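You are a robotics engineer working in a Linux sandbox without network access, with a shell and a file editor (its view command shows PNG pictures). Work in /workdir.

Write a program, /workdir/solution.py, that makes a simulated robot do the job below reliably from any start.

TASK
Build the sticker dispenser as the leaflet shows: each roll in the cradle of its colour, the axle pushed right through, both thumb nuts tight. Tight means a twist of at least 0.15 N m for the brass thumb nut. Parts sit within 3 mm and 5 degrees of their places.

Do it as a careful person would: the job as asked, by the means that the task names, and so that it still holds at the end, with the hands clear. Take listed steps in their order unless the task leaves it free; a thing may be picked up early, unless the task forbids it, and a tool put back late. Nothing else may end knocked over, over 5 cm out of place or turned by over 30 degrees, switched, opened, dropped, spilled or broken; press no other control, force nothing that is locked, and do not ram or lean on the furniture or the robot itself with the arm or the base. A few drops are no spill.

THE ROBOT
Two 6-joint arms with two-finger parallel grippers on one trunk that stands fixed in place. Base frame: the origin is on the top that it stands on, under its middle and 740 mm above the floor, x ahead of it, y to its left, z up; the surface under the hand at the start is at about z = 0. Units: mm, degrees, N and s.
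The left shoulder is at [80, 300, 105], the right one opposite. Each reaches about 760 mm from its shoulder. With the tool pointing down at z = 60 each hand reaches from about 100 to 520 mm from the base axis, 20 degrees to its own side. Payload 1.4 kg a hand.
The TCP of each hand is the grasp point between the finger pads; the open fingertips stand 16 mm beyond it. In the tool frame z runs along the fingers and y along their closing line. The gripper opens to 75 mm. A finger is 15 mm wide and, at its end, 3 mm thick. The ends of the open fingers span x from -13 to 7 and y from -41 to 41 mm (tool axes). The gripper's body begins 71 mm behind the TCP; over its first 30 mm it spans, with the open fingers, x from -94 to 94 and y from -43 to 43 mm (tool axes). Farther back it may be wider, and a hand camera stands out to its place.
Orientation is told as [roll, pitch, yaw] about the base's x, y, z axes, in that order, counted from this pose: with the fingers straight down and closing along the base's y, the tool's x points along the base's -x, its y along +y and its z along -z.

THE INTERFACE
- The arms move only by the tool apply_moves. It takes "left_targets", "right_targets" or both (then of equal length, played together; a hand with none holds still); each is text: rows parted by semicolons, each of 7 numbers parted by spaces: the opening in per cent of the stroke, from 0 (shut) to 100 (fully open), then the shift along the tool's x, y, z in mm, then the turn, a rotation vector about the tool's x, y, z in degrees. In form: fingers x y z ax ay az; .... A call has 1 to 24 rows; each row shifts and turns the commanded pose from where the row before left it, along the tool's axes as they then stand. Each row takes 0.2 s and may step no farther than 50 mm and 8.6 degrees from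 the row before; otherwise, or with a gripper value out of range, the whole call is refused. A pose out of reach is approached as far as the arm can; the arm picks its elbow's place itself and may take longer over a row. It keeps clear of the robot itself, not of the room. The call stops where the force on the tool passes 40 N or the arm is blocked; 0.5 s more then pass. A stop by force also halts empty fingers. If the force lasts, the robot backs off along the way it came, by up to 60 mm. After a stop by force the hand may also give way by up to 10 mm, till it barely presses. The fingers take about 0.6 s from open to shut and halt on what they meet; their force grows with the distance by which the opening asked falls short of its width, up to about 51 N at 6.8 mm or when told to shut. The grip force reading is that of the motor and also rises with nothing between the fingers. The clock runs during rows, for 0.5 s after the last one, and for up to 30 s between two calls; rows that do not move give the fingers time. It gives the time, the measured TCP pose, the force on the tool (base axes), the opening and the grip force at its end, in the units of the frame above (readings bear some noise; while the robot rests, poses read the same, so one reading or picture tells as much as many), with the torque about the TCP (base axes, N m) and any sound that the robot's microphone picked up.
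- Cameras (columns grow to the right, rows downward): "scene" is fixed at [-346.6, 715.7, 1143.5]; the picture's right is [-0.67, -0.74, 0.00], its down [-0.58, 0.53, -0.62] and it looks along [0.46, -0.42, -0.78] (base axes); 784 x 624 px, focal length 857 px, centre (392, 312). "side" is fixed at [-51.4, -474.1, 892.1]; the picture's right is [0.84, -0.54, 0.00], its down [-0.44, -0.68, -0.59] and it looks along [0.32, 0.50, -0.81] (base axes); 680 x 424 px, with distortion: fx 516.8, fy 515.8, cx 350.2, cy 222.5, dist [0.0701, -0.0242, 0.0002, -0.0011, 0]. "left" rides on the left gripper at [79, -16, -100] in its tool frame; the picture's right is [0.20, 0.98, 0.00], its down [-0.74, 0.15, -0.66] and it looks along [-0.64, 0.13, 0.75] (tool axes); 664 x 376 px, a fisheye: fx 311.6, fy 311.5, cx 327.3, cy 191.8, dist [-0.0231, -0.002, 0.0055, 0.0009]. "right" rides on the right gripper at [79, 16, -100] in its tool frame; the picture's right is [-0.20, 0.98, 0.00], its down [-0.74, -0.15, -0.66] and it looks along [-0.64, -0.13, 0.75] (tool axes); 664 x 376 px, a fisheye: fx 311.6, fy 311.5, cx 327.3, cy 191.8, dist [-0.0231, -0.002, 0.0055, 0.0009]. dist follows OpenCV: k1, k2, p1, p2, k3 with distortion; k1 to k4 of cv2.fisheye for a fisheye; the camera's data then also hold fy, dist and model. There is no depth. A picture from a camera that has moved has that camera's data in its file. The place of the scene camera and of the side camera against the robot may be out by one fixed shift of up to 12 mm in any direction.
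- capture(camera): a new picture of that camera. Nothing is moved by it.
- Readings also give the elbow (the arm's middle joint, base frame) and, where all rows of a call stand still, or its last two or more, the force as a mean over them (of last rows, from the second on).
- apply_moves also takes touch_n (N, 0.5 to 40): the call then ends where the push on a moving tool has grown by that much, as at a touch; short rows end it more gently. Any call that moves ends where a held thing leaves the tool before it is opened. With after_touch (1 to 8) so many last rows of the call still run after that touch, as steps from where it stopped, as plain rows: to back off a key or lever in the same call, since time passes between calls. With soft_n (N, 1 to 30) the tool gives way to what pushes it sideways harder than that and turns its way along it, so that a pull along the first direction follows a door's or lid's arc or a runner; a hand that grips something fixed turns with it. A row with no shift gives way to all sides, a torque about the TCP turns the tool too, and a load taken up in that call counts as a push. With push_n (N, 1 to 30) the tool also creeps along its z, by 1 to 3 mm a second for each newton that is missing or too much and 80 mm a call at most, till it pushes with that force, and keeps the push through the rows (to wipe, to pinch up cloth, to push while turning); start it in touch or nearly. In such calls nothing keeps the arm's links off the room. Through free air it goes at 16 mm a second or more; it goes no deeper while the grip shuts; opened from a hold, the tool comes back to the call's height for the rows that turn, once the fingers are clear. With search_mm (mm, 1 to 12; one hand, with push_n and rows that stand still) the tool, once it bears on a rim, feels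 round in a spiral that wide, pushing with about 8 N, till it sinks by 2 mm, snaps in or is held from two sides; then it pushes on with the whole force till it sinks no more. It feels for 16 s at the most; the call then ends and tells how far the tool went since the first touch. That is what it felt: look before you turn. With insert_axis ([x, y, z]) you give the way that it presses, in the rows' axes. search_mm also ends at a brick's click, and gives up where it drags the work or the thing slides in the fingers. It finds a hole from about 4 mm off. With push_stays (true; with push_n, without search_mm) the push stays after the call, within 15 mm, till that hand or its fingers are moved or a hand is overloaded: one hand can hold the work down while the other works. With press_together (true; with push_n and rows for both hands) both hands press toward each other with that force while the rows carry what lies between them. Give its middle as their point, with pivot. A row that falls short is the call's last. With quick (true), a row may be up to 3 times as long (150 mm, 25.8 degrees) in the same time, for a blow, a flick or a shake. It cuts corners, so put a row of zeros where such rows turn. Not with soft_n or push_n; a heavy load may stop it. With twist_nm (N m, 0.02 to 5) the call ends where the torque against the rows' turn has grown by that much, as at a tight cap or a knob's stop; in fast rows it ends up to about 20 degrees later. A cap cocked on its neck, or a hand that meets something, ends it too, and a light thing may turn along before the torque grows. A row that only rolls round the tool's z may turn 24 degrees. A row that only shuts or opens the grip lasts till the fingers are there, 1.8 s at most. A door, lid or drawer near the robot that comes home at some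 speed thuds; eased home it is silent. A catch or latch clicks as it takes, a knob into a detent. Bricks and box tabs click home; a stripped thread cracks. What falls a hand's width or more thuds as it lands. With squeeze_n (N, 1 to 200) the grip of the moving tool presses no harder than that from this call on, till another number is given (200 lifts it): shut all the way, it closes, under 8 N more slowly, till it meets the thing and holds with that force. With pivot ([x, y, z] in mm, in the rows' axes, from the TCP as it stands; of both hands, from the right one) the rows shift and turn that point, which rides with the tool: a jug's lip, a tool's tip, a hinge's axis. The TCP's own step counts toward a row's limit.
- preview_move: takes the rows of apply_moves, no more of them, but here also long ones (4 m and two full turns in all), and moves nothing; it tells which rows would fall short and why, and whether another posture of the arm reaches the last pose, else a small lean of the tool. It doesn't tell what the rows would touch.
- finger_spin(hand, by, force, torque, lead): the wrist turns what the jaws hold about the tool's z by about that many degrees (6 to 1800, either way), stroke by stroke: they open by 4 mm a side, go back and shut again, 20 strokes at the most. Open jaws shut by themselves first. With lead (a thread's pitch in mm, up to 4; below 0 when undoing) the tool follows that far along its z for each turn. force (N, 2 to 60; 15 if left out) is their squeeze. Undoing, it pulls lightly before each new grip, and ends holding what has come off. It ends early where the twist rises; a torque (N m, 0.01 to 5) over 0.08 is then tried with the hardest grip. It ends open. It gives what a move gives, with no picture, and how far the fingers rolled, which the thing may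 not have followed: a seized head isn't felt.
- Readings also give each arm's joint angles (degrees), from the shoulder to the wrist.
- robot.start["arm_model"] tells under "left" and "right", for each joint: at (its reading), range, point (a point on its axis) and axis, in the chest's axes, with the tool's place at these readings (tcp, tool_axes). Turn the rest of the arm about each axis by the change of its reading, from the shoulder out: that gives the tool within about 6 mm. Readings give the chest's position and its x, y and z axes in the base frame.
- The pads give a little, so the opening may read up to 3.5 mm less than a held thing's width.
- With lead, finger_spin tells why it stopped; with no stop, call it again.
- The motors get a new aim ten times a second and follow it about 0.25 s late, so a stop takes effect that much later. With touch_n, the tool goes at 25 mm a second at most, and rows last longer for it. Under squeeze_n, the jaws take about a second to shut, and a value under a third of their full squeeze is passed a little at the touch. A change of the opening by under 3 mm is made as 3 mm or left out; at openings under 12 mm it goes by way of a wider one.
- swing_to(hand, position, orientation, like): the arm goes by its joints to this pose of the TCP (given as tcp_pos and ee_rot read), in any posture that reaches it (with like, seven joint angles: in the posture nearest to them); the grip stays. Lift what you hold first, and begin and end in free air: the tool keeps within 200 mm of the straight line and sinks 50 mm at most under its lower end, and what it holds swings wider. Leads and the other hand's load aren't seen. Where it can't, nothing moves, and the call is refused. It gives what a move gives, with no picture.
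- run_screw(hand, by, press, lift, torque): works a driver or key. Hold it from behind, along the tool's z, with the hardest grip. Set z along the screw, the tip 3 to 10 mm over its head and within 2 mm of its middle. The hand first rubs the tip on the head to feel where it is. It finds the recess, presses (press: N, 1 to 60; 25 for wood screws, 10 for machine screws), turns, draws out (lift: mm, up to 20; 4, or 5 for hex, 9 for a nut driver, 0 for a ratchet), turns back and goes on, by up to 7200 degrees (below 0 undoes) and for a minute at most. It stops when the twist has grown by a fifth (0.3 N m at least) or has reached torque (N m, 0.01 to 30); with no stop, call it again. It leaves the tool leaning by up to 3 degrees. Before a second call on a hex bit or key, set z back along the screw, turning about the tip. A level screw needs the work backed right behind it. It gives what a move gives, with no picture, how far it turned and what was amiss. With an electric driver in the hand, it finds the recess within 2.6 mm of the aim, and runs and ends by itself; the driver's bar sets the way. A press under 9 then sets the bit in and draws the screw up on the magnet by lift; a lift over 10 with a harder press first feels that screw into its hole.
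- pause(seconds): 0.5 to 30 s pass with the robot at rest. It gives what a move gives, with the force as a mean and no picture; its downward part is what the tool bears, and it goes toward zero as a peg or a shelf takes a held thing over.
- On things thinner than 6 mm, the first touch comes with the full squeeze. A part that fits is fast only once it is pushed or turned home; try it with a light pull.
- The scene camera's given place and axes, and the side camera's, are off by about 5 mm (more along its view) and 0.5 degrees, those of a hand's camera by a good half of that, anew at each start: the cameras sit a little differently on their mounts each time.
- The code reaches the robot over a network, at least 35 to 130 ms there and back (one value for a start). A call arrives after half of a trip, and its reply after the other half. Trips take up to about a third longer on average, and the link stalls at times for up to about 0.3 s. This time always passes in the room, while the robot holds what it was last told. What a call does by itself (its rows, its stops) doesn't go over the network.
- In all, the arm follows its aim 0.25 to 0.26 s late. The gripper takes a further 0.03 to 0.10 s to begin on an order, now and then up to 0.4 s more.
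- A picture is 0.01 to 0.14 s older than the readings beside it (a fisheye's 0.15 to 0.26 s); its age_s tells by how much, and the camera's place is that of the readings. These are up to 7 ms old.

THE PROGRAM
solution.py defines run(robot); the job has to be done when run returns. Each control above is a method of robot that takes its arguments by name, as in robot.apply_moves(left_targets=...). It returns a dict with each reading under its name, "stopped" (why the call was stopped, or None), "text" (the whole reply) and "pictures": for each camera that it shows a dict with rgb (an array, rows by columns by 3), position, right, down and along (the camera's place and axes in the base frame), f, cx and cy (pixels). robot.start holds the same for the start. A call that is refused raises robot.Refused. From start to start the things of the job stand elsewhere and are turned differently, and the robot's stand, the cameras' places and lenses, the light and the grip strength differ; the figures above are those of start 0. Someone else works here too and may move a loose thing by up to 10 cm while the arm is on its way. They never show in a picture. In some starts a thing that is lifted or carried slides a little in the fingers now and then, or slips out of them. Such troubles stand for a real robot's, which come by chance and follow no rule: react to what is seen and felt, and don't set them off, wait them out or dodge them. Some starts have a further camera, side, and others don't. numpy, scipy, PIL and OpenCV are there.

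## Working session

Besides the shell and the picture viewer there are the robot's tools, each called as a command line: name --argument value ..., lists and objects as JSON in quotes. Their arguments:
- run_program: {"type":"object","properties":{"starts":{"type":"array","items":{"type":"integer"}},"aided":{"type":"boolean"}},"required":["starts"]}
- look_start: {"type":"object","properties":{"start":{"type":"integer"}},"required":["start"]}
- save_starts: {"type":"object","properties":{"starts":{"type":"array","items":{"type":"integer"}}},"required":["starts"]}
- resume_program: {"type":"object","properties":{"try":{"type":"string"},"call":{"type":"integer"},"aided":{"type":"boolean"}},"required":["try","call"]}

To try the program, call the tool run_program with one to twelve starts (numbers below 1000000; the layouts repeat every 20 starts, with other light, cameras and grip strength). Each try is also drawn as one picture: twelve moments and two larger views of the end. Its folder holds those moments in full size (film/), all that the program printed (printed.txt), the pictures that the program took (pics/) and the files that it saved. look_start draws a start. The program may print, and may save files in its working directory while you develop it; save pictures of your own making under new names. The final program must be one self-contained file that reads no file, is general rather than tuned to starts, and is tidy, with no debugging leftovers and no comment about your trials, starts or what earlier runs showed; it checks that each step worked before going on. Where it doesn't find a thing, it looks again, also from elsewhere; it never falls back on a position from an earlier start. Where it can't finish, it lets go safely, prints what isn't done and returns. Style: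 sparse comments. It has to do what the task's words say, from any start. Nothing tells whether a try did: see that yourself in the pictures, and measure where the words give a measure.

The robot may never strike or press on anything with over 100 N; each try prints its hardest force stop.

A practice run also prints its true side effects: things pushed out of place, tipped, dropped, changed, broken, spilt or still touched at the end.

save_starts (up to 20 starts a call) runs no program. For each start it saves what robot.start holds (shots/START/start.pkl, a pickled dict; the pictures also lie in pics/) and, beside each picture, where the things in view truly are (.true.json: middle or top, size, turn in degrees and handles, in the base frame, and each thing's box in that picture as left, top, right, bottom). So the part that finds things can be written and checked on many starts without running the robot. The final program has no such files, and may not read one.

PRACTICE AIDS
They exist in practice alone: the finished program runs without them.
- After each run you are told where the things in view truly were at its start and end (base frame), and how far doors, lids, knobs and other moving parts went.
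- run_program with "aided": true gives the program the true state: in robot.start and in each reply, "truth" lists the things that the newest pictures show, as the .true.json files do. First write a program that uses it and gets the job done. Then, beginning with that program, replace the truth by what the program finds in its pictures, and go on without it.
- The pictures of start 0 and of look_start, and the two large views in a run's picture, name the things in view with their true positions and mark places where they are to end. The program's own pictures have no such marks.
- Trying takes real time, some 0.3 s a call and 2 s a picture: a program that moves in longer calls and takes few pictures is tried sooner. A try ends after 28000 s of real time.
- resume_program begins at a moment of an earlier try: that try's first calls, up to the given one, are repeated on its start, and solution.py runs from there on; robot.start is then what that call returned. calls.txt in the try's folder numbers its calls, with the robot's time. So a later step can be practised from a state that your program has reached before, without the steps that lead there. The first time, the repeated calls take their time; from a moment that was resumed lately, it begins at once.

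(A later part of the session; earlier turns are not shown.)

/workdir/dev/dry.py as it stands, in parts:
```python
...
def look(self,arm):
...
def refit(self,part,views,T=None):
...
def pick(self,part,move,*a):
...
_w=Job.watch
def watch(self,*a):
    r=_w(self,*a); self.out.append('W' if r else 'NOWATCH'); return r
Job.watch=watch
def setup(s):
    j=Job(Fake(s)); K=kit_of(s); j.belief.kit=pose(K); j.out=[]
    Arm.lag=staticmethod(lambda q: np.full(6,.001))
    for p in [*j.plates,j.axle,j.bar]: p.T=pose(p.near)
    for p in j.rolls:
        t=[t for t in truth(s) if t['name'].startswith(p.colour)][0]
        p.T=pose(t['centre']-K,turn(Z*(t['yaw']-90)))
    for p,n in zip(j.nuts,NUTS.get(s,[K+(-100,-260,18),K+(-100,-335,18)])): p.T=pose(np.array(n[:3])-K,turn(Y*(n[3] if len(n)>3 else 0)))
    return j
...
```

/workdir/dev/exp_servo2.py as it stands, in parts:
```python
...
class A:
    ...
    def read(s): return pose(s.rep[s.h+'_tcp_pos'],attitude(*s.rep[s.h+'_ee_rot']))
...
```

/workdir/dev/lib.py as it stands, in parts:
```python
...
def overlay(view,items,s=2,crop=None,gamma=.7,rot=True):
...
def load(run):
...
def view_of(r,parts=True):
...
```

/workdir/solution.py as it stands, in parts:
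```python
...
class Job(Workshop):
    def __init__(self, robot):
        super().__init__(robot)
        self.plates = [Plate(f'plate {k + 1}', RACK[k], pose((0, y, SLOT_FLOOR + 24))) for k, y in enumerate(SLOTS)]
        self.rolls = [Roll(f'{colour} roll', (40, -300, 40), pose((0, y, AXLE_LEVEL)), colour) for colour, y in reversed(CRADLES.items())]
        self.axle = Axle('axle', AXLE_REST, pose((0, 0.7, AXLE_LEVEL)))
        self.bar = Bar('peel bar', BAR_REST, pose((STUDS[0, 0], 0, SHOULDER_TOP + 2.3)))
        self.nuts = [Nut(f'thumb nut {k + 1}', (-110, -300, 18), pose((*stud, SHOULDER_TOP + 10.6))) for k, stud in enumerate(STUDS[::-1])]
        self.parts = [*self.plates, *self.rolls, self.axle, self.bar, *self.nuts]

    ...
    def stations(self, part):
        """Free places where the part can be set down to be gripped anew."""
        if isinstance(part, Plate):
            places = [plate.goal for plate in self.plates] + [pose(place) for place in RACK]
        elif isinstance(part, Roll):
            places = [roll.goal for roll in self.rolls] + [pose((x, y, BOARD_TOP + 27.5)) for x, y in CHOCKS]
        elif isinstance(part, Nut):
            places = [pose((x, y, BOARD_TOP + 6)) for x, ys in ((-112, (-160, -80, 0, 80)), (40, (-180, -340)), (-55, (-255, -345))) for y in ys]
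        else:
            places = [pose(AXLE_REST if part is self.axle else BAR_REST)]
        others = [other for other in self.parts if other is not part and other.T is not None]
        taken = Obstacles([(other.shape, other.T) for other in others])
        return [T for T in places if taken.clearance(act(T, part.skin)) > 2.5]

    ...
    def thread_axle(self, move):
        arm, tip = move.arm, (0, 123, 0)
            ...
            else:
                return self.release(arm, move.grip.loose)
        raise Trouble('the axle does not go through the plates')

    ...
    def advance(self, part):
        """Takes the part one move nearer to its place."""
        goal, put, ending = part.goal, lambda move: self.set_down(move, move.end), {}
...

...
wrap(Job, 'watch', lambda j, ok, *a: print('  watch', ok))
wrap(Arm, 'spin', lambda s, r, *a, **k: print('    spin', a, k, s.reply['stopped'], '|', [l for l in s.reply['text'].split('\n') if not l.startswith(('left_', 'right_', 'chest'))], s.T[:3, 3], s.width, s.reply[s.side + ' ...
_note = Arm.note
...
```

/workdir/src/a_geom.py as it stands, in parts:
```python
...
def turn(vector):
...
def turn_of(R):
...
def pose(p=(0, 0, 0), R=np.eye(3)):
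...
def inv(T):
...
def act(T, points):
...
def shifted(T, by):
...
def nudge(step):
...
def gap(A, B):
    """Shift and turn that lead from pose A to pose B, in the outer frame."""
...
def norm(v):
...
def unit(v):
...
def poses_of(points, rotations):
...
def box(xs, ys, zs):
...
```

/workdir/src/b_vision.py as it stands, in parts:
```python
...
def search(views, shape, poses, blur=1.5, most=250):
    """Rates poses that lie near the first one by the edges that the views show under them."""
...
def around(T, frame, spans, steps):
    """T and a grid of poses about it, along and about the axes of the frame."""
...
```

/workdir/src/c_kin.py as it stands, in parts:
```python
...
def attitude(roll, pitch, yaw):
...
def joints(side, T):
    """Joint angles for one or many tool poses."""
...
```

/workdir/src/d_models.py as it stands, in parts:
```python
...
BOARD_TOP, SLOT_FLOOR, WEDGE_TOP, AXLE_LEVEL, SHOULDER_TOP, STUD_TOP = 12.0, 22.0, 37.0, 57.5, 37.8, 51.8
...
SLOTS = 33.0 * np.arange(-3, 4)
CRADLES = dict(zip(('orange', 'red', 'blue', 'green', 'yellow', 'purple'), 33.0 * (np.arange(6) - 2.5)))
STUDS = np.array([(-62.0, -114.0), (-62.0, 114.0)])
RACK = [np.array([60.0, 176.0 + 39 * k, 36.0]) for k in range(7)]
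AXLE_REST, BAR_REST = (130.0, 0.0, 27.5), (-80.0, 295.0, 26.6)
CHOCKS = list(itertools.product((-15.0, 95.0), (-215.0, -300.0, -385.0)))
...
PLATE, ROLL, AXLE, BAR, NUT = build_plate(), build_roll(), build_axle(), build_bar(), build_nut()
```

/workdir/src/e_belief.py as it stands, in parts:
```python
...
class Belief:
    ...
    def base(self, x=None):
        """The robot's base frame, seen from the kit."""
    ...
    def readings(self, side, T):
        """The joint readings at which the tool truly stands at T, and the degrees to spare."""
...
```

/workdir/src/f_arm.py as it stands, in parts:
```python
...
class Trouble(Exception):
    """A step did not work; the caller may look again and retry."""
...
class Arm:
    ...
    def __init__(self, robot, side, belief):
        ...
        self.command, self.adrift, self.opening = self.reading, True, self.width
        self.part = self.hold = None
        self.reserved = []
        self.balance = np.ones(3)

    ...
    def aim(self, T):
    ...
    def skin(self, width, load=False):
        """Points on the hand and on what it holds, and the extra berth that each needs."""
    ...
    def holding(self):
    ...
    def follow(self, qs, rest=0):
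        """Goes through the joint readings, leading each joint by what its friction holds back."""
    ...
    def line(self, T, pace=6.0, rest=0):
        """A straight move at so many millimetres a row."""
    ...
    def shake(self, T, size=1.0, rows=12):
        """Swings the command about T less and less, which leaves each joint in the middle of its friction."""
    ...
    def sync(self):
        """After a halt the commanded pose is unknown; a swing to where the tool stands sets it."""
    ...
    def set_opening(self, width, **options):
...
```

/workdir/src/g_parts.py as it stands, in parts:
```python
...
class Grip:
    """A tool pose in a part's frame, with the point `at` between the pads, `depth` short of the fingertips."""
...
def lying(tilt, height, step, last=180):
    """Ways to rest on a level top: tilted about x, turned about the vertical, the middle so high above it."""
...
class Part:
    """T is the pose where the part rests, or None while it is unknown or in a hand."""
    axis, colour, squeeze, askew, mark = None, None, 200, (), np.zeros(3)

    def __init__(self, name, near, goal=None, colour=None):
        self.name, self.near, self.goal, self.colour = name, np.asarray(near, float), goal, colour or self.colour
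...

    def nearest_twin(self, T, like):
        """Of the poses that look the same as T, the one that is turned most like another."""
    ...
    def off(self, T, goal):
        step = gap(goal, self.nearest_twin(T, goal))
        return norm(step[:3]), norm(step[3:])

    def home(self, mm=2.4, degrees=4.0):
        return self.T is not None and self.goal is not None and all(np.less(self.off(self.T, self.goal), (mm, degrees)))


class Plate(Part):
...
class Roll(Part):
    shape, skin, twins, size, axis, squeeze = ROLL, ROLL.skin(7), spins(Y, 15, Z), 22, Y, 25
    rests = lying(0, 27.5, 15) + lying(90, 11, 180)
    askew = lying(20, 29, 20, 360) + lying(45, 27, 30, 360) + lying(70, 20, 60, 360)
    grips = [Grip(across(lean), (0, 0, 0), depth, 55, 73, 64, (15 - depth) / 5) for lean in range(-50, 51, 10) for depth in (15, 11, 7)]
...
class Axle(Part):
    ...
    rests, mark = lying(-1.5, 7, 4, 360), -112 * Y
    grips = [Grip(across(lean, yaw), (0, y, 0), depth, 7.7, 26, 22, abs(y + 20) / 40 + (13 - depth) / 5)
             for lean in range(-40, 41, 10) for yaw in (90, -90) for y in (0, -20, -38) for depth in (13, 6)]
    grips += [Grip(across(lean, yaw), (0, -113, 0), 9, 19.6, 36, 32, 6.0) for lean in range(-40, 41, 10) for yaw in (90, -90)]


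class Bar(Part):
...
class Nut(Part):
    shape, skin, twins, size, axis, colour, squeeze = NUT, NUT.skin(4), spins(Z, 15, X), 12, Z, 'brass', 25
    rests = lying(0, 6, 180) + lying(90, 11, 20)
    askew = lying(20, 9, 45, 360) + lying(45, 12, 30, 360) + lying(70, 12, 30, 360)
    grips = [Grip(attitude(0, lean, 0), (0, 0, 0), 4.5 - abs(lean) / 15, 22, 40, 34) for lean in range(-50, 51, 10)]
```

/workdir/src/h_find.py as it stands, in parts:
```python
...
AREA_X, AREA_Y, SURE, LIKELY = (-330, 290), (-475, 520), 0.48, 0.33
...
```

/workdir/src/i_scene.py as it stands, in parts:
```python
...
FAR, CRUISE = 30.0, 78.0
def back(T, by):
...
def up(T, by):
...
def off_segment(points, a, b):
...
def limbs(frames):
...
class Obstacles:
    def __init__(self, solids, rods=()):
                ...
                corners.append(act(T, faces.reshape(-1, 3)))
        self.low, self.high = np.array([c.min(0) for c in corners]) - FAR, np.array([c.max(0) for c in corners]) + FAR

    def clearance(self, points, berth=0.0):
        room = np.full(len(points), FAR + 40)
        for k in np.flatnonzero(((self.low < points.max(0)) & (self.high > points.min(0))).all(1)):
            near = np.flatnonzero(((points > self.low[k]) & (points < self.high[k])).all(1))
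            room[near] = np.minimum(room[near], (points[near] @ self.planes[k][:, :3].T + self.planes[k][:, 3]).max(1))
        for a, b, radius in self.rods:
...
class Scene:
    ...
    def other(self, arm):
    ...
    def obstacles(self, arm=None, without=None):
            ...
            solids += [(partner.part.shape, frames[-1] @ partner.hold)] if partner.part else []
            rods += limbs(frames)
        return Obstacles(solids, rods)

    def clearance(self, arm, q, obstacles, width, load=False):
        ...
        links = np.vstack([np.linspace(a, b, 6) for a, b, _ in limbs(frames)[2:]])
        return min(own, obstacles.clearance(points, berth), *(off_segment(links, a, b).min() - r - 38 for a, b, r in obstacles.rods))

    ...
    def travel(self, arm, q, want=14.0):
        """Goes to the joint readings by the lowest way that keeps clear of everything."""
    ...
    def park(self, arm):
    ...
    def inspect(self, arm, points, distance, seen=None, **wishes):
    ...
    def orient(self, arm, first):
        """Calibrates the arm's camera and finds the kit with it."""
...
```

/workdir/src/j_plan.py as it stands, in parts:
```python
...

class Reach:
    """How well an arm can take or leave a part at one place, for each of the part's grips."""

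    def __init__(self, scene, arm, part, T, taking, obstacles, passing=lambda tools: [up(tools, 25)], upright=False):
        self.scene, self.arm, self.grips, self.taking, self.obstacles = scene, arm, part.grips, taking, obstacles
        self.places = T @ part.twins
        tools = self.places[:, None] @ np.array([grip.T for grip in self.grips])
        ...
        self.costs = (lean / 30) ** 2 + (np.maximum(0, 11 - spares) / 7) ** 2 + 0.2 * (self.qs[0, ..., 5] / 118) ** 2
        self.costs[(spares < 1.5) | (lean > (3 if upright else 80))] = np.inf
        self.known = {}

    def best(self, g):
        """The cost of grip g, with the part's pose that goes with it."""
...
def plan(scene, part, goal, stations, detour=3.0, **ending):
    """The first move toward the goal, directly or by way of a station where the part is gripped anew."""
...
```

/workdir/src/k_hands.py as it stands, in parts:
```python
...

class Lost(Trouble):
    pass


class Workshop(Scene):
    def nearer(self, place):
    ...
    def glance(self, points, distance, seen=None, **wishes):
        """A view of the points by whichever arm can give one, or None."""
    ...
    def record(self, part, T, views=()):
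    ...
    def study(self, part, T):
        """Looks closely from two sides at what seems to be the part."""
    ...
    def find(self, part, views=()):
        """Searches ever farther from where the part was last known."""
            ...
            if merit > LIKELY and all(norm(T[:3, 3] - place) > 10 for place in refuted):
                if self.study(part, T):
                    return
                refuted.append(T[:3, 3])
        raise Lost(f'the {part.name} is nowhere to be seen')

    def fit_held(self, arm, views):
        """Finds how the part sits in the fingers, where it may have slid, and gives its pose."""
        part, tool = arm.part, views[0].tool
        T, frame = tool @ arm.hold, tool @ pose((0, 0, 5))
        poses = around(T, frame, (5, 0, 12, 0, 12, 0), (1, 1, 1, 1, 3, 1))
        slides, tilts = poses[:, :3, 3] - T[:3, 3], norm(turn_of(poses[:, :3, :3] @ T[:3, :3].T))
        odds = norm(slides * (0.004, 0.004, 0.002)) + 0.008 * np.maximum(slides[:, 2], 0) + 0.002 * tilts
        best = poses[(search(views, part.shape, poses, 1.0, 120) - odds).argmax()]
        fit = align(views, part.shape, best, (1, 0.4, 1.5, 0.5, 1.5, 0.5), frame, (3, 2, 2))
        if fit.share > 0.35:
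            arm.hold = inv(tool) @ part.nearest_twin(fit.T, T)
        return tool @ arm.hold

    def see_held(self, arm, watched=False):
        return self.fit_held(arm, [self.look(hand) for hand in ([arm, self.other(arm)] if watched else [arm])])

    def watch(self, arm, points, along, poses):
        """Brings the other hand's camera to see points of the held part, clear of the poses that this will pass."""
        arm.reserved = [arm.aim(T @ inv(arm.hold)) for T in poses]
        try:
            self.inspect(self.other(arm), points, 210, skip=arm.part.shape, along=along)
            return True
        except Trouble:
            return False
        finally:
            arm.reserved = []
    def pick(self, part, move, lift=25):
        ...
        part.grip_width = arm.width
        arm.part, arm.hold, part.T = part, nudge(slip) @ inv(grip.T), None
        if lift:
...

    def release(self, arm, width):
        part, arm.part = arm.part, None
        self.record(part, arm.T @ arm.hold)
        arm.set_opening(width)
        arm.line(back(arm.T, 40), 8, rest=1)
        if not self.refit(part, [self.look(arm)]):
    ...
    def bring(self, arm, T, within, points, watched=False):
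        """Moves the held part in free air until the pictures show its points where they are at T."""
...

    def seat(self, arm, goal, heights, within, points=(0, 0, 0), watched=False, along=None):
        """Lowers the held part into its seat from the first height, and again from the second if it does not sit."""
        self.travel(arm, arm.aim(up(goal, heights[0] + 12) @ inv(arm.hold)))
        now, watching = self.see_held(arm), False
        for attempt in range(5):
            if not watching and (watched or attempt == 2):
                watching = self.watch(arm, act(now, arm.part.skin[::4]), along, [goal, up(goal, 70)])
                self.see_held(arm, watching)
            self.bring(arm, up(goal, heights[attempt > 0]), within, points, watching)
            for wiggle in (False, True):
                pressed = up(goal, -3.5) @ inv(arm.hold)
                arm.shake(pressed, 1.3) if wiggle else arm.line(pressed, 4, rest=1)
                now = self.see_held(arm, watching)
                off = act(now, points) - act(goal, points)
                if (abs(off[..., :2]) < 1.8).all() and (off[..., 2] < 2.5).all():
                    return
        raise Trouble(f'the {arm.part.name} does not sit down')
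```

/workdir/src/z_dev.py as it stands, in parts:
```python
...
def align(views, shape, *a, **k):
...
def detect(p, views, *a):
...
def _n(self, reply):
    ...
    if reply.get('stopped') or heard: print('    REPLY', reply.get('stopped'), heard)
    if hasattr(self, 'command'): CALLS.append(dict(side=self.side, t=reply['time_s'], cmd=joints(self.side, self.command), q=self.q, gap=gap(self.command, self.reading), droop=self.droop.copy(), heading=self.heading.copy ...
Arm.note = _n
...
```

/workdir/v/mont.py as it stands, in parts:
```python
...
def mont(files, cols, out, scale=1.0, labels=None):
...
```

```bash
cd /workdir && python - <<'EOF'
import re
def sub(f,a,b,n=1):
    s=open(f).read(); assert a in s,(f,a); open(f,'w').write(s.replace(a,b) if n==0 else s.replace(a,b,n))
f='src/j_plan.py'
sub(f,"""    def __init__(self, scene, arm, part, T, taking, obstacles, passing=lambda tools: [up(tools, 25)], upright=False):
        self.scene, self.arm, self.grips, self.taking, self.obstacles = scene, arm, part.grips, taking, obstacles
""","""    def __init__(self, scene, arm, part, T, taking, obstacles, passing=lambda tools: [up(tools, 25)], extra=lambda tools: 0, grips=None):
        self.scene, self.arm, self.grips, self.taking, self.obstacles = scene, arm, grips or part.grips, taking, obstacles
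""")
sub(f,"""        self.costs[(spares < 1.5) | (lean > (3 if upright else 80))] = np.inf
""","""        self.costs += stretch(self.qs[0]) * (0.4 if taking else 1) + extra(tools)
        self.costs[(spares < 1.5) | (lean > 80)] = np.inf
""")
sub(f,"class Reach:",'''def stretch(q):
    """The cost of a nearly straight elbow, at which the arm sags and misses most."""
    return (np.maximum(0, 60 - q[..., 2]) / 12) ** 2


class Reach:''')
f='src/g_parts.py'
sub(f,"""        step = gap(goal, self.nearest_twin(T, goal))
        return norm(step[:3]), norm(step[3:])

    def home(self, mm=2.4, degrees=4.0):
        return self.T is not None and self.goal is not None and all(np.less(self.off(self.T, self.goal), (mm, degrees)))
""","""        T = self.nearest_twin(T, goal)
        return norm(act(T, self.mark) - act(goal, self.mark)), norm(gap(goal, T)[3:])

    def home(self):
        return self.T is not None and all(np.less(self.off(self.T, self.goal), self.tolerance))
""")
sub(f,"    axis, colour, squeeze, askew, mark = None, None, 200, (), np.zeros(3)\n","    axis, colour, squeeze, askew, mark, tolerance = None, None, 200, (), np.zeros(3), (2.4, 4.5)\n")
sub(f,"    def __init__(self, name, near, goal=None, colour=None):","    def __init__(self, name, near, goal, colour=None):")
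sub(f,"""    grips = [Grip(across(lean, yaw), (0, y, 0), depth, 7.7, 26, 22, abs(y + 20) / 40 + (13 - depth) / 5)
             for lean in range(-40, 41, 10) for yaw in (90, -90) for y in (0, -20, -38) for depth in (13, 6)]
    grips += [Grip(across(lean, yaw), (0, -113, 0), 9, 19.6, 36, 32, 6.0) for lean in range(-40, 41, 10) for yaw in (90, -90)]
""","""    grips = [Grip(across(lean, yaw), (0, y, 0), depth, 19.6, 36, 32, abs(y + 112) / 6 + (12 - depth) / 4)
             for lean in range(-50, 51, 10) for yaw in (90, -90) for y in (-112, -115) for depth in (12, 8)]
    grips += [Grip(across(lean, yaw), (0, -15, 0), depth, 7.7, 26, 22, (13 - depth) / 5)
              for lean in range(-40, 41, 20) for yaw in (90, -90) for depth in (13, 6)]
""")
sub(f,"    rests = lying(0, 27.5, 15) + lying(90, 11, 180)\n","    rests, tolerance = lying(0, 27.5, 15) + lying(90, 11, 180), (2.1, 4.0)\n")
sub(f,"""    rests = lying(0, 6, 180) + lying(90, 11, 20)
""","""    rests, tight = lying(0, 6, 180) + lying(90, 11, 20), False
""")
sub(f,"""4.5 - abs(lean) / 15, 22, 40, 34) for lean in range(-50, 51, 10)]
""","""4.5 - abs(lean) / 15, 22, 40, 34) for lean in range(-50, 51, 10)]

    def started(self):
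        return self.T is not None and norm((self.T - self.goal)[:2, 3]) < 2 and -2.5 < (self.T - self.goal)[2, 3] < 10

    def home(self):
        return self.tight and super().home()
""")
f='src/k_hands.py'
s=open(f).read()
a=s.index("    def fit_held"); b=s.index("    def watch")
s=s[:a]+'''    def fit_held(self, arm, views):
        """Finds how the part sits in the fingers, where it may have slid down, and gives its pose."""
        part, tool = arm.part, views[0].tool
        T, across = tool @ arm.hold, unit(np.cross(tool[:3, 1], -Z))
        frame = pose(act(tool, (0, 0, 5)), np.array([across, tool[:3, 1], np.cross(across, tool[:3, 1])]).T)
        fits = []
        for slide in (0, 15):
            poses = around(up(T, -slide), frame, (5, 0, 8, 0, 12, 0), (1, 1, 1, 1, 3, 1))
            slides, tilts = poses[:, :3, 3] - T[:3, 3], norm(turn_of(poses[:, :3, :3] @ T[:3, :3].T))
            odds = norm(slides * (0.004, 0.004, 0.002)) + 0.008 * np.maximum(slides[:, 2], 0) + 0.002 * tilts
            merits = search(views, part.shape, poses, 1.0, 120) - odds
            fit = align(views, part.shape, poses[merits.argmax()], (1, 0.4, 1.5, 0.5, 1.5, 0.5), frame, (3, 2, 2))
            fits.append((merits.max(), fit))
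        fit = max(fits, key=lambda found: found[0])[1]
        arm.sure = fit.share > 0.35
        if arm.sure:
            arm.hold = inv(tool) @ part.nearest_twin(fit.T, T)
        return tool @ arm.hold

    def see_held(self, arm, watched=False):
        return self.fit_held(arm, [self.look(hand) for hand in ([arm, self.other(arm)] if watched else [arm])])

'''+s[b:]
s=s.replace("arm.part, arm.hold, part.T = part, nudge(slip) @ inv(grip.T), None","arm.part, arm.grip, arm.hold, part.T = part, grip, nudge(slip) @ inv(grip.T), None")
s=s.replace("def release(self, arm, width):","def release(self, arm):").replace("        arm.set_opening(width)\n","        arm.set_opening(arm.grip.loose)\n")
a=s.index("    def seat")
s=s[:a]+'''    def seat(self, arm, goal, heights, within, points=(0, 0, 0), watched=False, along=None):
        """Lowers the held part into its seat from the first height, and from the second if it got below that."""
        self.travel(arm, arm.aim(up(goal, heights[0] + 12) @ inv(arm.hold)))
        now, watching, height = self.see_held(arm), False, heights[0]
        for attempt in range(5):
            if not watching and (watched or attempt == 2 or not arm.sure):
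                watching = self.watch(arm, act(now, arm.part.skin[::4]), along, [goal, up(goal, 70)])
                self.see_held(arm, watching)
            self.bring(arm, up(goal, height), within, points, watching)
            for wiggle in (False, True):
                pressed = up(goal, -3.5) @ inv(arm.hold)
                arm.shake(pressed, 1.3) if wiggle else arm.line(pressed, 4, rest=1)
                now = self.see_held(arm, watching)
                off = act(now, points) - act(goal, points)
                if (abs(off[..., :2]) < 1.6).all() and (off[..., 2] < 2.5).all():
                    return
                if off[..., 2].max() > 14:
                    break
            height = heights[int(off[..., 2].max() < heights[1] - 3)]
            arm.line(up(arm.T, max(3, height - off[..., 2].min())), 4)
        raise Trouble(f'the {arm.part.name} does not sit down')
'''
open(f,'w').write(s)
sub('src/f_arm.py',"        self.part = self.hold = None\n","        self.part = self.grip = self.hold = None\n        self.sure = True\n")
sub('src/i_scene.py',"        return min(own, obstacles.clearance(points, berth), *(off_segment(links, a, b).min() - r - 38 for a, b, r in obstacles.rods))",
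"        return min(own, obstacles.clearance(points, berth), obstacles.clearance(links, 38))")
sub('src/i_scene.py',"""        self.low, self.high = np.array([c.min(0) for c in corners]) - FAR, np.array([c.max(0) for c in corners]) + FAR

    def clearance(self, points, berth=0.0):
        room = np.full(len(points), FAR + 40)
        for k in np.flatnonzero(((self.low < points.max(0)) & (self.high > points.min(0))).all(1)):
            near = np.flatnonzero(((points > self.low[k]) & (points < self.high[k])).all(1))
""","""        self.low, self.high = np.array([c.min(0) for c in corners]), np.array([c.max(0) for c in corners])

    def clearance(self, points, berth=0.0):
        reach = FAR + np.max(berth)
        room, low, high = np.full(len(points), reach), self.low - reach, self.high + reach
        for k in np.flatnonzero(((low < points.max(0)) & (high > points.min(0))).all(1)):
            near = np.flatnonzero(((points > low[k]) & (points < high[k])).all(1))
""")
sub('src/i_scene.py',"            rods += limbs(frames)\n","            rods += limbs(frames)\n")
EOF
cat > src/l_job.py <<'EOF'


# ---------------------------------------------------------------- the job

AXLE_TIP, NUT_START = np.array([0, 123.0, 0]), 6.0


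class Job(Workshop):
    def __init__(self, robot):
        super().__init__(robot)
        self.plates = [Plate(f'plate {k + 1}', RACK[k], pose((0, y, SLOT_FLOOR + 24))) for k, y in enumerate(SLOTS)]
        self.rolls = [Roll(f'{colour} roll', (40, -300, 40), pose((0, y, AXLE_LEVEL)), colour) for colour, y in reversed(CRADLES.items())]
        self.axle = Axle('axle', AXLE_REST, pose((0, 0.7, AXLE_LEVEL - 0.5)))
        self.bar = Bar('peel bar', BAR_REST, pose((STUDS[0, 0], 0, SHOULDER_TOP + 2.6)))
        self.nuts = [Nut(f'thumb nut {k + 1}', (-110, -300, 18), pose((*stud, SHOULDER_TOP + 11.2))) for k, stud in enumerate(STUDS[::-1])]
        self.parts = [*self.plates, *self.rolls, self.axle, self.bar, *self.nuts]

    def survey(self):
        left, right = self.arms
        stored = [*self.plates, self.axle, self.bar]
        for part in stored:
            part.T = pose(part.near)
        self.park(right)
        self.orient(left, True)
        self.inspect(left, box((-80, 100), (176, 410), [62]), 260)
        self.park(left)
        views = [self.orient(right, False)]
        for x, y in ((70, -220), (70, -370), (-90, -300)):
            view = self.glance(box((x - 80, x, x + 80), (y - 80, y, y + 80), [40]), 260)
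            views += [view] if view else []
        for part in self.rolls + self.nuts:
            merit, T = detect(part, views, self.obstacles(), part.near)
            if merit > 1.15 * SURE:
                self.record(part, T, views)
        for part in self.rolls + self.nuts:
            if part.T is None and self.find(part, views):
                self.record(part, part.T, views)

    def stations(self, part):
        """Free places where the part can be set down to be gripped anew."""
        if isinstance(part, Plate):
            places = [plate.goal for plate in self.plates] + [pose(place) for place in RACK]
        elif isinstance(part, Roll):
            places = [roll.goal for roll in self.rolls] + [pose((x, y, BOARD_TOP + 27.5)) for x, y in CHOCKS]
        elif isinstance(part, Nut):
            places = [pose((x, y, BOARD_TOP + 6)) for x, ys in ((-112, (-160, -80, 0, 80)), (40, (-180, -340)), (-55, (-255, -345))) for y in ys]
        elif part is self.axle:
            places = [pose(AXLE_REST + y * Y) for y in (0, -30, 30)]
        else:
            places = [pose(BAR_REST)]
        others = [other for other in self.parts if other is not part and other.T is not None]
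        taken = Obstacles([(other.shape, other.T) for other in others])
        return [T for T in places if taken.clearance(act(T, part.skin)) > 2.5]

    def set_down(self, arm, goal):
        if isinstance(arm.part, Plate):
            self.seat(arm, goal, (15, 15), (1.6, 0.8, 2.5), (0, 0, -24), along=Y)
        elif isinstance(arm.part, Roll):
            self.seat(arm, goal, (46, 8), (2.0, 1.3, 3.0), along=X)
        else:
            self.seat(arm, goal, (12, 8), (2.0, 2.0, 3.0), along=X)
        self.release(arm)

    # ------------------------------------------------------------ the axle

    @staticmethod
    def threaded(T):
        tip = act(T, AXLE_TIP)
        return SLOTS[0] - 3 < tip[1] < SLOTS[-1] + 40 and norm(tip[[0, 2]] - (0, AXLE_LEVEL)) < 9 and T[1, 1] > 0.99

    @staticmethod
    def drawn_back(home, y):
        """The axle on its line with its tip at y."""
        return shifted(home, Y * (y - act(home, AXLE_TIP)[1]))

    def thread_axle(self, arm, home):
        entry = self.drawn_back(home, SLOTS[0] - 7)
        self.travel(arm, arm.aim(up(entry, 15) @ inv(arm.hold)))
        now = self.see_held(arm)
        watching = self.watch(arm, act(now, np.outer(range(-100, 121, 20), Y)) - 12 * Z, X, [entry, home, up(home, 50)])
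        self.see_held(arm, watching)
        for _ in range(3):
            self.bring(arm, entry, (1.0, 2.5, 1.0), [AXLE_TIP, self.axle.mark], watching)
            if self.push_axle(arm, home):
                return self.release(arm)
            self.withdraw(arm)
        raise Trouble('the axle does not go through the plates')

    def push_axle(self, arm, home):
        """Pushes the axle through plate after plate; where its tip stubs, it tries again a little to each side."""
        for y in SLOTS[SLOTS > act(arm.T @ arm.hold, AXLE_TIP)[1] - 5]:
            for lean in ((0, 0, 0), (-0.5, 0, 0), (0.5, 0, 0), (0, 0, 0.5), (0, 0, -0.5)):
                there = self.drawn_back(home, y + 11) @ pose(self.axle.mark, turn(lean)) @ pose(-self.axle.mark) @ inv(arm.hold)
                arm.line(there, 4, rest=1)
                self.look(arm)
                if there[1, 3] - arm.T[1, 3] < 4.5:
                    break
                arm.line(self.drawn_back(home, y - 8) @ inv(arm.hold), 4)
            else:
                return False
        self.see_held(arm)
        arm.line(shifted(home, 3 * Y) @ inv(arm.hold), 3, rest=1)
        self.see_held(arm)
        arm.line(home @ inv(arm.hold), 2, rest=1)
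        return True

    def push_home(self, arm, home):
        if not self.push_axle(arm, home):
            raise Trouble('the axle does not go through the plates')
        self.release(arm)

    # ------------------------------------------------------------ the bar and the nuts

    def lay_bar(self, arm, goal):
        self.seat(arm, goal, (18, 18), (0.7, 0.7, 2.5), [(0, -114, 0), (0, 114, 0)], True, X)
        self.release(arm)

    def start_nut(self, arm, goal):
        self.seat(arm, up(goal, NUT_START), (7, 7), (0.6, 0.6, 2), (0, 0, -6), along=X)
        self.release(arm)

    def stroke(self, nut):
        """The arm and the tool poses for the longest clockwise turn of the nut, with the nut at the origin."""
        tools = poses_of((0, 0, 13.6), [attitude(0, 0, -yaw) for yaw in np.arange(0, 540, 7.5)])
        obstacles, ways = self.obstacles(without=nut), []
        for arm in self.arms:
            qs, spares = self.belief.readings(arm.side, pose(nut.goal[:3, 3]) @ tools)
            free = np.array([s > 4 and self.clearance(arm, q, obstacles, 35) > 2.5 for q, s in zip(qs, spares)])
            for first, count in itertools.product(range(48), range(5, 25)):
                span = slice(first, first + count)
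                if free[span].all():
                    ways.append((24 / count + stretch(qs[span]).mean() + facing(tools[first + count - 1], nut.goal) / 4, arm, tools[span]))
        if not ways:
            raise Trouble(f'no hand can turn the {nut.name}')
        return min(ways, key=lambda way: way[0])[1:]

    def tighten(self, nut):
        arm, tools = self.stroke(nut)
        self.park(self.other(arm))
        arm.opening = 35
        self.travel(arm, arm.aim(up(pose(nut.T[:3, 3]) @ tools[0], 35)))
        self.refit(nut, [self.look(arm)])
        low = 0
        for k in range(24):
            poses = pose((*nut.goal[:2, 3], nut.T[2, 3])) @ tools
            if k == 0:
                arm.line(poses[0], rest=1)
            squeeze = [10, 10, 15, 15, 20, 25, 35, 50, 50][low] if low else 15
            arm.set_opening(0, squeeze_n=squeeze)
            before = arm.reply[arm.side + '_wrist_torque'][2]
            arm.follow([arm.aim(T) for T in poses[1:]], rest=1)
            print('STROKE', k, len(tools), squeeze, before, arm.reply[arm.side + '_wrist_torque'], arm.reply[arm.side + '_contact_force'], gap(poses[-1], arm.T).round(2), (joints(arm.side, arm.command) - arm.q).round(2), arm.width)
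            arm.set_opening(35)
            if not self.refit(nut, [self.look(arm)]):
                break
            low += nut.T[2, 3] < 49.5
            if low > LOWMAX:
                break
            arm.follow([arm.aim(T) for T in poses[-2::-1]], rest=1)
        arm.line(up(arm.T, 40))
        self.refit(nut, [self.look(arm)])
        nut.tight = True

    # ------------------------------------------------------------ the order of things

    def advance(self, part):
        """Takes the part one move nearer to its place."""
        put, ending, lift = self.set_down, {}, 25
        if isinstance(part, Roll):
            ending = {'passing': lambda tools: [up(tools, 30), up(tools, 58)]}
        elif isinstance(part, Nut) and part.started():
            return self.tighten(part)
        elif isinstance(part, Nut):
            put, ending = self.start_nut, {'extra': lambda tools: facing(tools, part.goal) + 30 * (1 + tools[..., 2, 2])}
        elif part is self.bar:
            put = self.lay_bar
        elif part is self.axle and self.threaded(part.T):
            put, lift, ending = self.push_home, 0, {'passing': lambda tools: []}
        elif part is self.axle:
            put, ending = self.thread_axle, {'passing': lambda tools: [shifted(tools, (0, y, z)) for y, z in ((-80, 0), (-160, 0), (-230, 0), (-230, 20))]}
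        move = plan(self, part, part.goal, self.stations(part) if lift else [], **ending)
        self.pick(part, move, lift)
        (put if move.final else self.set_down)(move.arm, move.end if lift else part.nearest_twin(move.end, move.start))

    def withdraw(self, arm):
        """Takes the held part straight out of whatever it is in."""
        arm.sync()
        now = arm.T @ arm.hold
        if arm.part is self.axle and self.threaded(now):
            arm.line(self.drawn_back(self.axle.nearest_twin(self.axle.goal, now), SLOTS[0] - 9) @ inv(arm.hold), 5, rest=1)
        elif act(now, arm.part.skin)[:, 2].min() < CRUISE:
            arm.line(up(arm.T, CRUISE - act(now, arm.part.skin)[:, 2].min()))

    def put_aside(self, arm):
        self.withdraw(arm)
        self.see_held(arm)
        grip, obstacles = copy.copy(arm.grip), self.obstacles()
        grip.T = inv(arm.hold)
        options = [Reach(self, arm, arm.part, T, False, obstacles, grips=[grip]).best(0) for T in self.stations(arm.part)]
        options = [(cost + norm(gap(T, arm.T)[:3]) / 300 + 3 * (arm.part.off(T, arm.part.goal)[0] < 1), T) for cost, T in options if T is not None]
        if not options:
            raise Trouble(f'there is no place to put the {arm.part.name} aside')
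        self.set_down(arm, min(options, key=lambda option: option[0])[1])

    def recover(self):
        """Frees both hands."""
        for arm in self.arms:
            if arm.part and arm.holding():
                self.put_aside(arm)
            if arm.part:
                arm.part.near, arm.part = (arm.T @ arm.hold)[:3, 3], None
            if arm.T[2, 3] < 110:
                arm.sync()
                arm.set_opening(arm.width + 14 if arm.opening == 0 else arm.opening)
                arm.line(back(arm.T, 45))

    def install(self, part):
        failures = 0
        for _ in range(14):
            try:
                if failures:
                    self.recover()
                if part.T is None and not self.find(part):
                    break
                if part.home():
                    return
                self.advance(part)
            except Trouble as trouble:
                print(f'Trying again: {trouble}.')
                failures += 1
            if failures > 6:
                break
        raise Trouble(f'the {part.name} could not be put in its place')

    def work(self):
        self.survey()
        for part in self.parts:
            self.install(part)
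        for arm in self.arms:
            self.park(arm)


def facing(tools, goal):
    """The cost of a hand camera that looks away from the middle of the base."""
    return 1 - tools[..., :2, 0] @ unit(goal[:2, 3])


LOWMAX = 4


def run(robot):
    Job(robot).work()
EOF
python - <<'EOF'
f='/workdir/src/k_hands.py'
s=open(f).read()
s=s.replace("class Lost(Trouble):\n    pass\n\n\n","")
s=s.replace("""                if self.study(part, T):
                    return
""","""                if self.study(part, T):
                    return True
""").replace("        raise Lost(f'the {part.name} is nowhere to be seen')\n","        return False\n")
open(f,'w').write(s)
f='/workdir/dev/dry.py'
s=open(f).read()
s=s.replace("def setup(s):","""def tighten(self,nut):
    arm,tools=self.stroke(nut); self.out.append(f'T{arm.side[0]}{len(tools)}'); nut.tight=True; nut.T=nut.goal
Job.tighten=tighten
def setup(s):""")
open(f,'w').write(s)
EOF
export OMP_NUM_THREADS=1; python dev/t_held.py 010_start16 49,50,52; (python dev/dry.py 0 1 2 4 5 > v/d1.txt 2>&1 &) ; python dev/dry.py 6 8 12 15 16; sleep 5; cat v/d1.txt
```

```text
49 purple roll [ 0.  0.  0. -0.  0. -0.] [1.6 0.  1.2] False 0.1s
50 purple roll [-0.  0.  0. -0. -0.  0.] [1.6 0.  1.2] False 0.1s
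52 purple roll [  0.1  -1.  -17.8   0.1   0.   -0. ] [ 5.9  0.2 18.5] True 0.1s
6 pur:r1.4 yel:r1.0 gre:r1.3 blu:r2.8 red:r0.9 ora:r0.6 axl:r1.1w19.6 W pee:l1.1 W thu:r2.1 Tl24 thu:r0.1 Tr24 sim 309 cpu 5
8 pur:l2.5 yel:l0.8 gre:l2.5 blu:l2.7 red:r2.9 ora:l1.1 axl:l1.8w19.6 W pee:l1.1 NOWATCH thu:l0.3 Tl24 thu:r0.8 Tr24 sim 309 cpu 6
12 pur:l2.2 yel:l0.8 gre:r0.1>[ -15. -215.] gre:l0.8 blu:l0.8 red:r3.1 ora:l0.8 axl:l1.8w19.6 W pee:l1.1 NOWATCH thu:l0.2 Tl24 thu:r0.8 Tr24 sim 328 cpu 6
15 pur:r1.5 yel:r1.1 gre:r0.8 blu:r0.9 red:r0.9 ora:r0.5 axl:r3.6w19.6 W pee:l1.1 W thu:l4.8>[-112.  -80.] thu:l0.1 Tl24 thu:r0.1 Tr24 sim 307 cpu 6
16 pur:r0.9 yel:r0.9 gre:r0.9 blu:r0.6 red:r1.5 ora:r0.5 axl:r0.3w19.6 W pee:l1.4 W thu:r1.3 Tr24 thu:r0.1 Tr24 sim 311 cpu 5
Trying again: no hand can bring the thumb nut 2 to its place.
Trying again: no hand can bring the thumb nut 2 to its place.
Trying again: no hand can bring the thumb nut 2 to its place.
Trying again: no hand can bring the thumb nut 2 to its place.
Trying again: no hand can bring the thumb nut 2 to its place.
Trying again: no hand can bring the thumb nut 2 to its place.
Trying again: no hand can bring the thumb nut 2 to its place.
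Trouble('the thumb nut 2 could not be put in its place')
0 pur:r2.9 yel:l1.1 gre:r1.5 blu:r1.0 red:r0.9 ora:r0.9 axl:r5.0w19.6 NOWATCH pee:l1.1 W thu:l0.9 Tl24 sim 273 cpu 6
1 pur:r3.3 yel:l1.3 gre:r1.4 blu:l1.1 red:r1.0 ora:r0.9 axl:r5.1w19.6 W pee:l1.1 W thu:l1.2 Tl24 thu:r0.1 Tr24 sim 316 cpu 6
2 pur:r1.8 yel:l1.3 gre:r1.3 blu:r0.9 red:r1.2 ora:r0.7 axl:r2.7w19.6 W pee:l1.1 W thu:r0.1>[-112.    0.] thu:l0.1 Tl24 thu:r0.1 Tr24 sim 336 cpu 5
4 pur:r0.9>[  0. -82.] pur:l0.6 yel:l0.8 gre:r2.9 blu:l1.3 red:r1.4 ora:r1.3 axl:l3.9w19.6 W pee:l1.1 NOWATCH thu:r0.1>[-112. -160.] thu:l0.1 Tl24 thu:r0.7 Tr24 sim 368 cpu 6
5 pur:r0.9>[  0. -82.] pur:l0.6 yel:l0.8 gre:r2.9 blu:l1.7 red:r1.9 ora:r1.3 axl:l3.9w19.6 W pee:l1.1 NOWATCH thu:l0.3 Tl24 thu:r0.3 Tr24 sim 346 cpu 6
```

View /workdir/v/m.png

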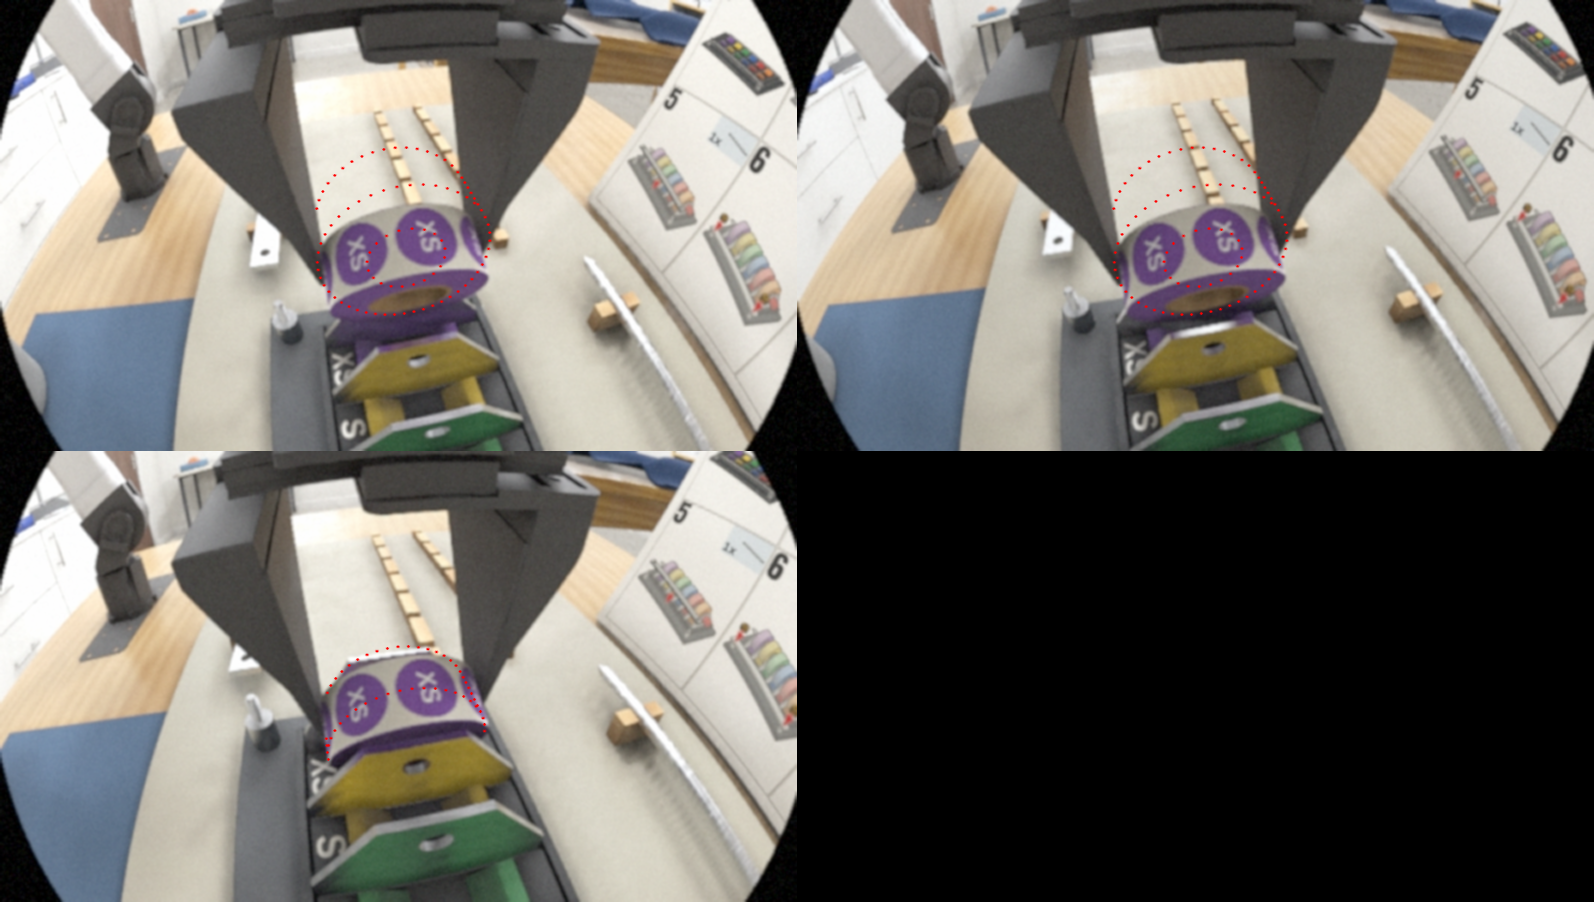

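```bash
cd /workdir && export OMP_NUM_THREADS=1; cat > dev/t2.py <<'EOF'
exec(open('/workdir/dev/lib.py').read())
L=load('010_start16'); ims=[]
for n in (48,49,50,51):
    r=L[n]; v=view_of(r); name,kind,T=r['fits'][0]; tool=r['tool']
    v.blockers=[b for b in v.blockers if b[0] is not v.items.get(name,[0])[0]]
    frame=tool@pose((0,0,5)); best=[]
    for tilt in range(-40,41,5):
        for sl in (0,10,20):
            T0=frame@nudge(np.array([0,0,sl,0,tilt,0.]))@inv(frame)@T
            poses=around(T0,frame,(16,0,5,0,0,0),(1,1,1,1,1,1)); m=search([v],ROLL,poses,1.0,120)
            best.append((m.max(),poses[m.argmax()]))
    best.sort(key=lambda b:-b[0])
    for m,P in best[:3]:
        f=align([v],ROLL,P,(1,.4,1.5,.5,3,.5),frame,(3,2,2))
        print(n,f'{m:.2f} {f.share:.2f}',gap(T,f.T).round(1),(inv(tool)@f.T)[:3,3], 'tool z',tool[:3,2])
    f=align([v],ROLL,best[0][1],(1,.4,1.5,.5,3,.5),frame,(3,2,2))
    ims.append(overlay(v,[(ROLL,f.T)],2,(180,80,480,300)))
mont(ims,2,'/workdir/v/m.png',1)
EOF
python dev/t2.py; sed -n 196,212p runs/010_start16/printed.txt | cut -c1-200
```

```text
48 0.34 0.60 [ 0.7  0.7 -1.3  0.1 -0.1  0. ] [-3.25  1.69 43.31] tool z [ 0.11  0.13 -0.99]
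48 0.32 0.47 [ 1.8  2.  -4.1 -1.1  0.7 -0.1] [-4.44  1.61 46.35] tool z [ 0.11  0.13 -0.99]
48 0.31 0.38 [ 2.1  2.6 -5.7 -3.2  2.3 -0. ] [-4.8   1.73 48.04] tool z [ 0.11  0.13 -0.99]
49 0.35 0.65 [  0.3  -3.2 -13.3  24.   -0.2   0.3] [ 7.13 -0.27 13.73] tool z [ 0.    0.18 -0.98]
49 0.28 0.42 [  0.1  -2.2 -12.1  27.8  -0.2   0.1] [ 5.92 -0.07 12.71] tool z [ 0.    0.18 -0.98]
49 0.28 0.35 [ -0.1 -10.7 -29.3  35.1  -0.2  -0. ] [17.25  0.04 28.21] tool z [ 0.    0.18 -0.98]
50 0.33 0.62 [  0.2  -3.4 -13.3  23.8  -0.    0.2] [ 7.28 -0.23 13.73] tool z [-0.    0.17 -0.98]
50 0.31 0.45 [  0.1  -4.8 -13.1  21.7   0.    0.1] [ 8.65 -0.08 13.24] tool z [-0.    0.17 -0.98]
50 0.28 0.27 [ -0.1  -2.2 -16.6  20.8   0.   -0. ] [ 6.68  0.06 17.16] tool z [-0.    0.17 -0.98]
51 0.31 0.60 [  0.3  -3.3 -13.3  23.8  -0.1   0.3] [ 7.27 -0.25 13.71] tool z [ 0.    0.18 -0.98]
51 0.29 0.42 [  0.1 -13.9 -27.   33.3   0.    0.1] [20.17 -0.01 25.23] tool z [ 0.    0.18 -0.98]
51 0.26 0.23 [  0.1   8.7 -15.6  39.7   0.    0.1] [-4.13 -0.03 18.1 ] tool z [ 0.    0.18 -0.98]
    line err [-0.4 -1.2 -1.6  0.1  0.2 -0.3] F [1.0, 0.8, -2.3]
[255] pic 47 left kit 0.66/699 [ 0.27  0.48 -0.12  0.06  0.02  0.08] 
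  refit plate 7 ok 0.86 n88 [-0.4 99.  45.7] off 0.5 mm 0.2 deg
PLAN purple roll right cost 0.9 final w 55 z [ 0.1   0.14 -0.99] [ 0.    0.17 -0.98] 0.0s
  [259] travel left [ 20. -20.  95.  80.   0.   0.] err [-3.4  0.6 -0.3  0.   0.   0. ]
  [262] travel right [-15.  28.  79.  68.  12.  66.] err [-0.7 -0.6 -0.2 -0.2 -0.3  0.2]
[262] pic 48 right kit 0.56/506 [ 0.11 -2.11 -0.11 -0.06 -0.16 -0.29] 
  refit purple roll ok 0.55 n62 [ 115.2 -329.    39.7] off 427.7 mm 36.2 deg
    line err [ 0.   1.4 -0.7 -0.1 -0.3  0.5] F [0.6, -0.5, 2.6]
    line err [ 0.9  1.2  1.1 -0.  -0.2  0.1] F [-0.1, -0.5, 1.6]
    opening 0 -> 54.7 20.9
    line err [-0.4  1.1 -3.7  0.3  0.7  0.1] F [-0.1, 0.0, -2.5]
  [275] travel right [49. 31. 64. 75. 10. 37.] err [-2.9 -0.3 -3.   0.1  0.  -0.4]
[275] pic 49 right kit 0.72/465 [ 1.08 -0.95  0.3  -0.1  -0.09  0.04] 
  held purple roll 0.28/26 v1 at [-1.9 -1.3 55.3  0.  -0.  -0.3] hold [ 1.6 -0.   1.2]
    line err [-1.9 -1.2 -3.2 -0.6  0.3 -0.1] F [-0.3, -0.5, 0.2]
    line err [ 0.6  1.  -2.8 -0.2 -0.   0.2] F [-0.2, 0.2, -0.2]
```

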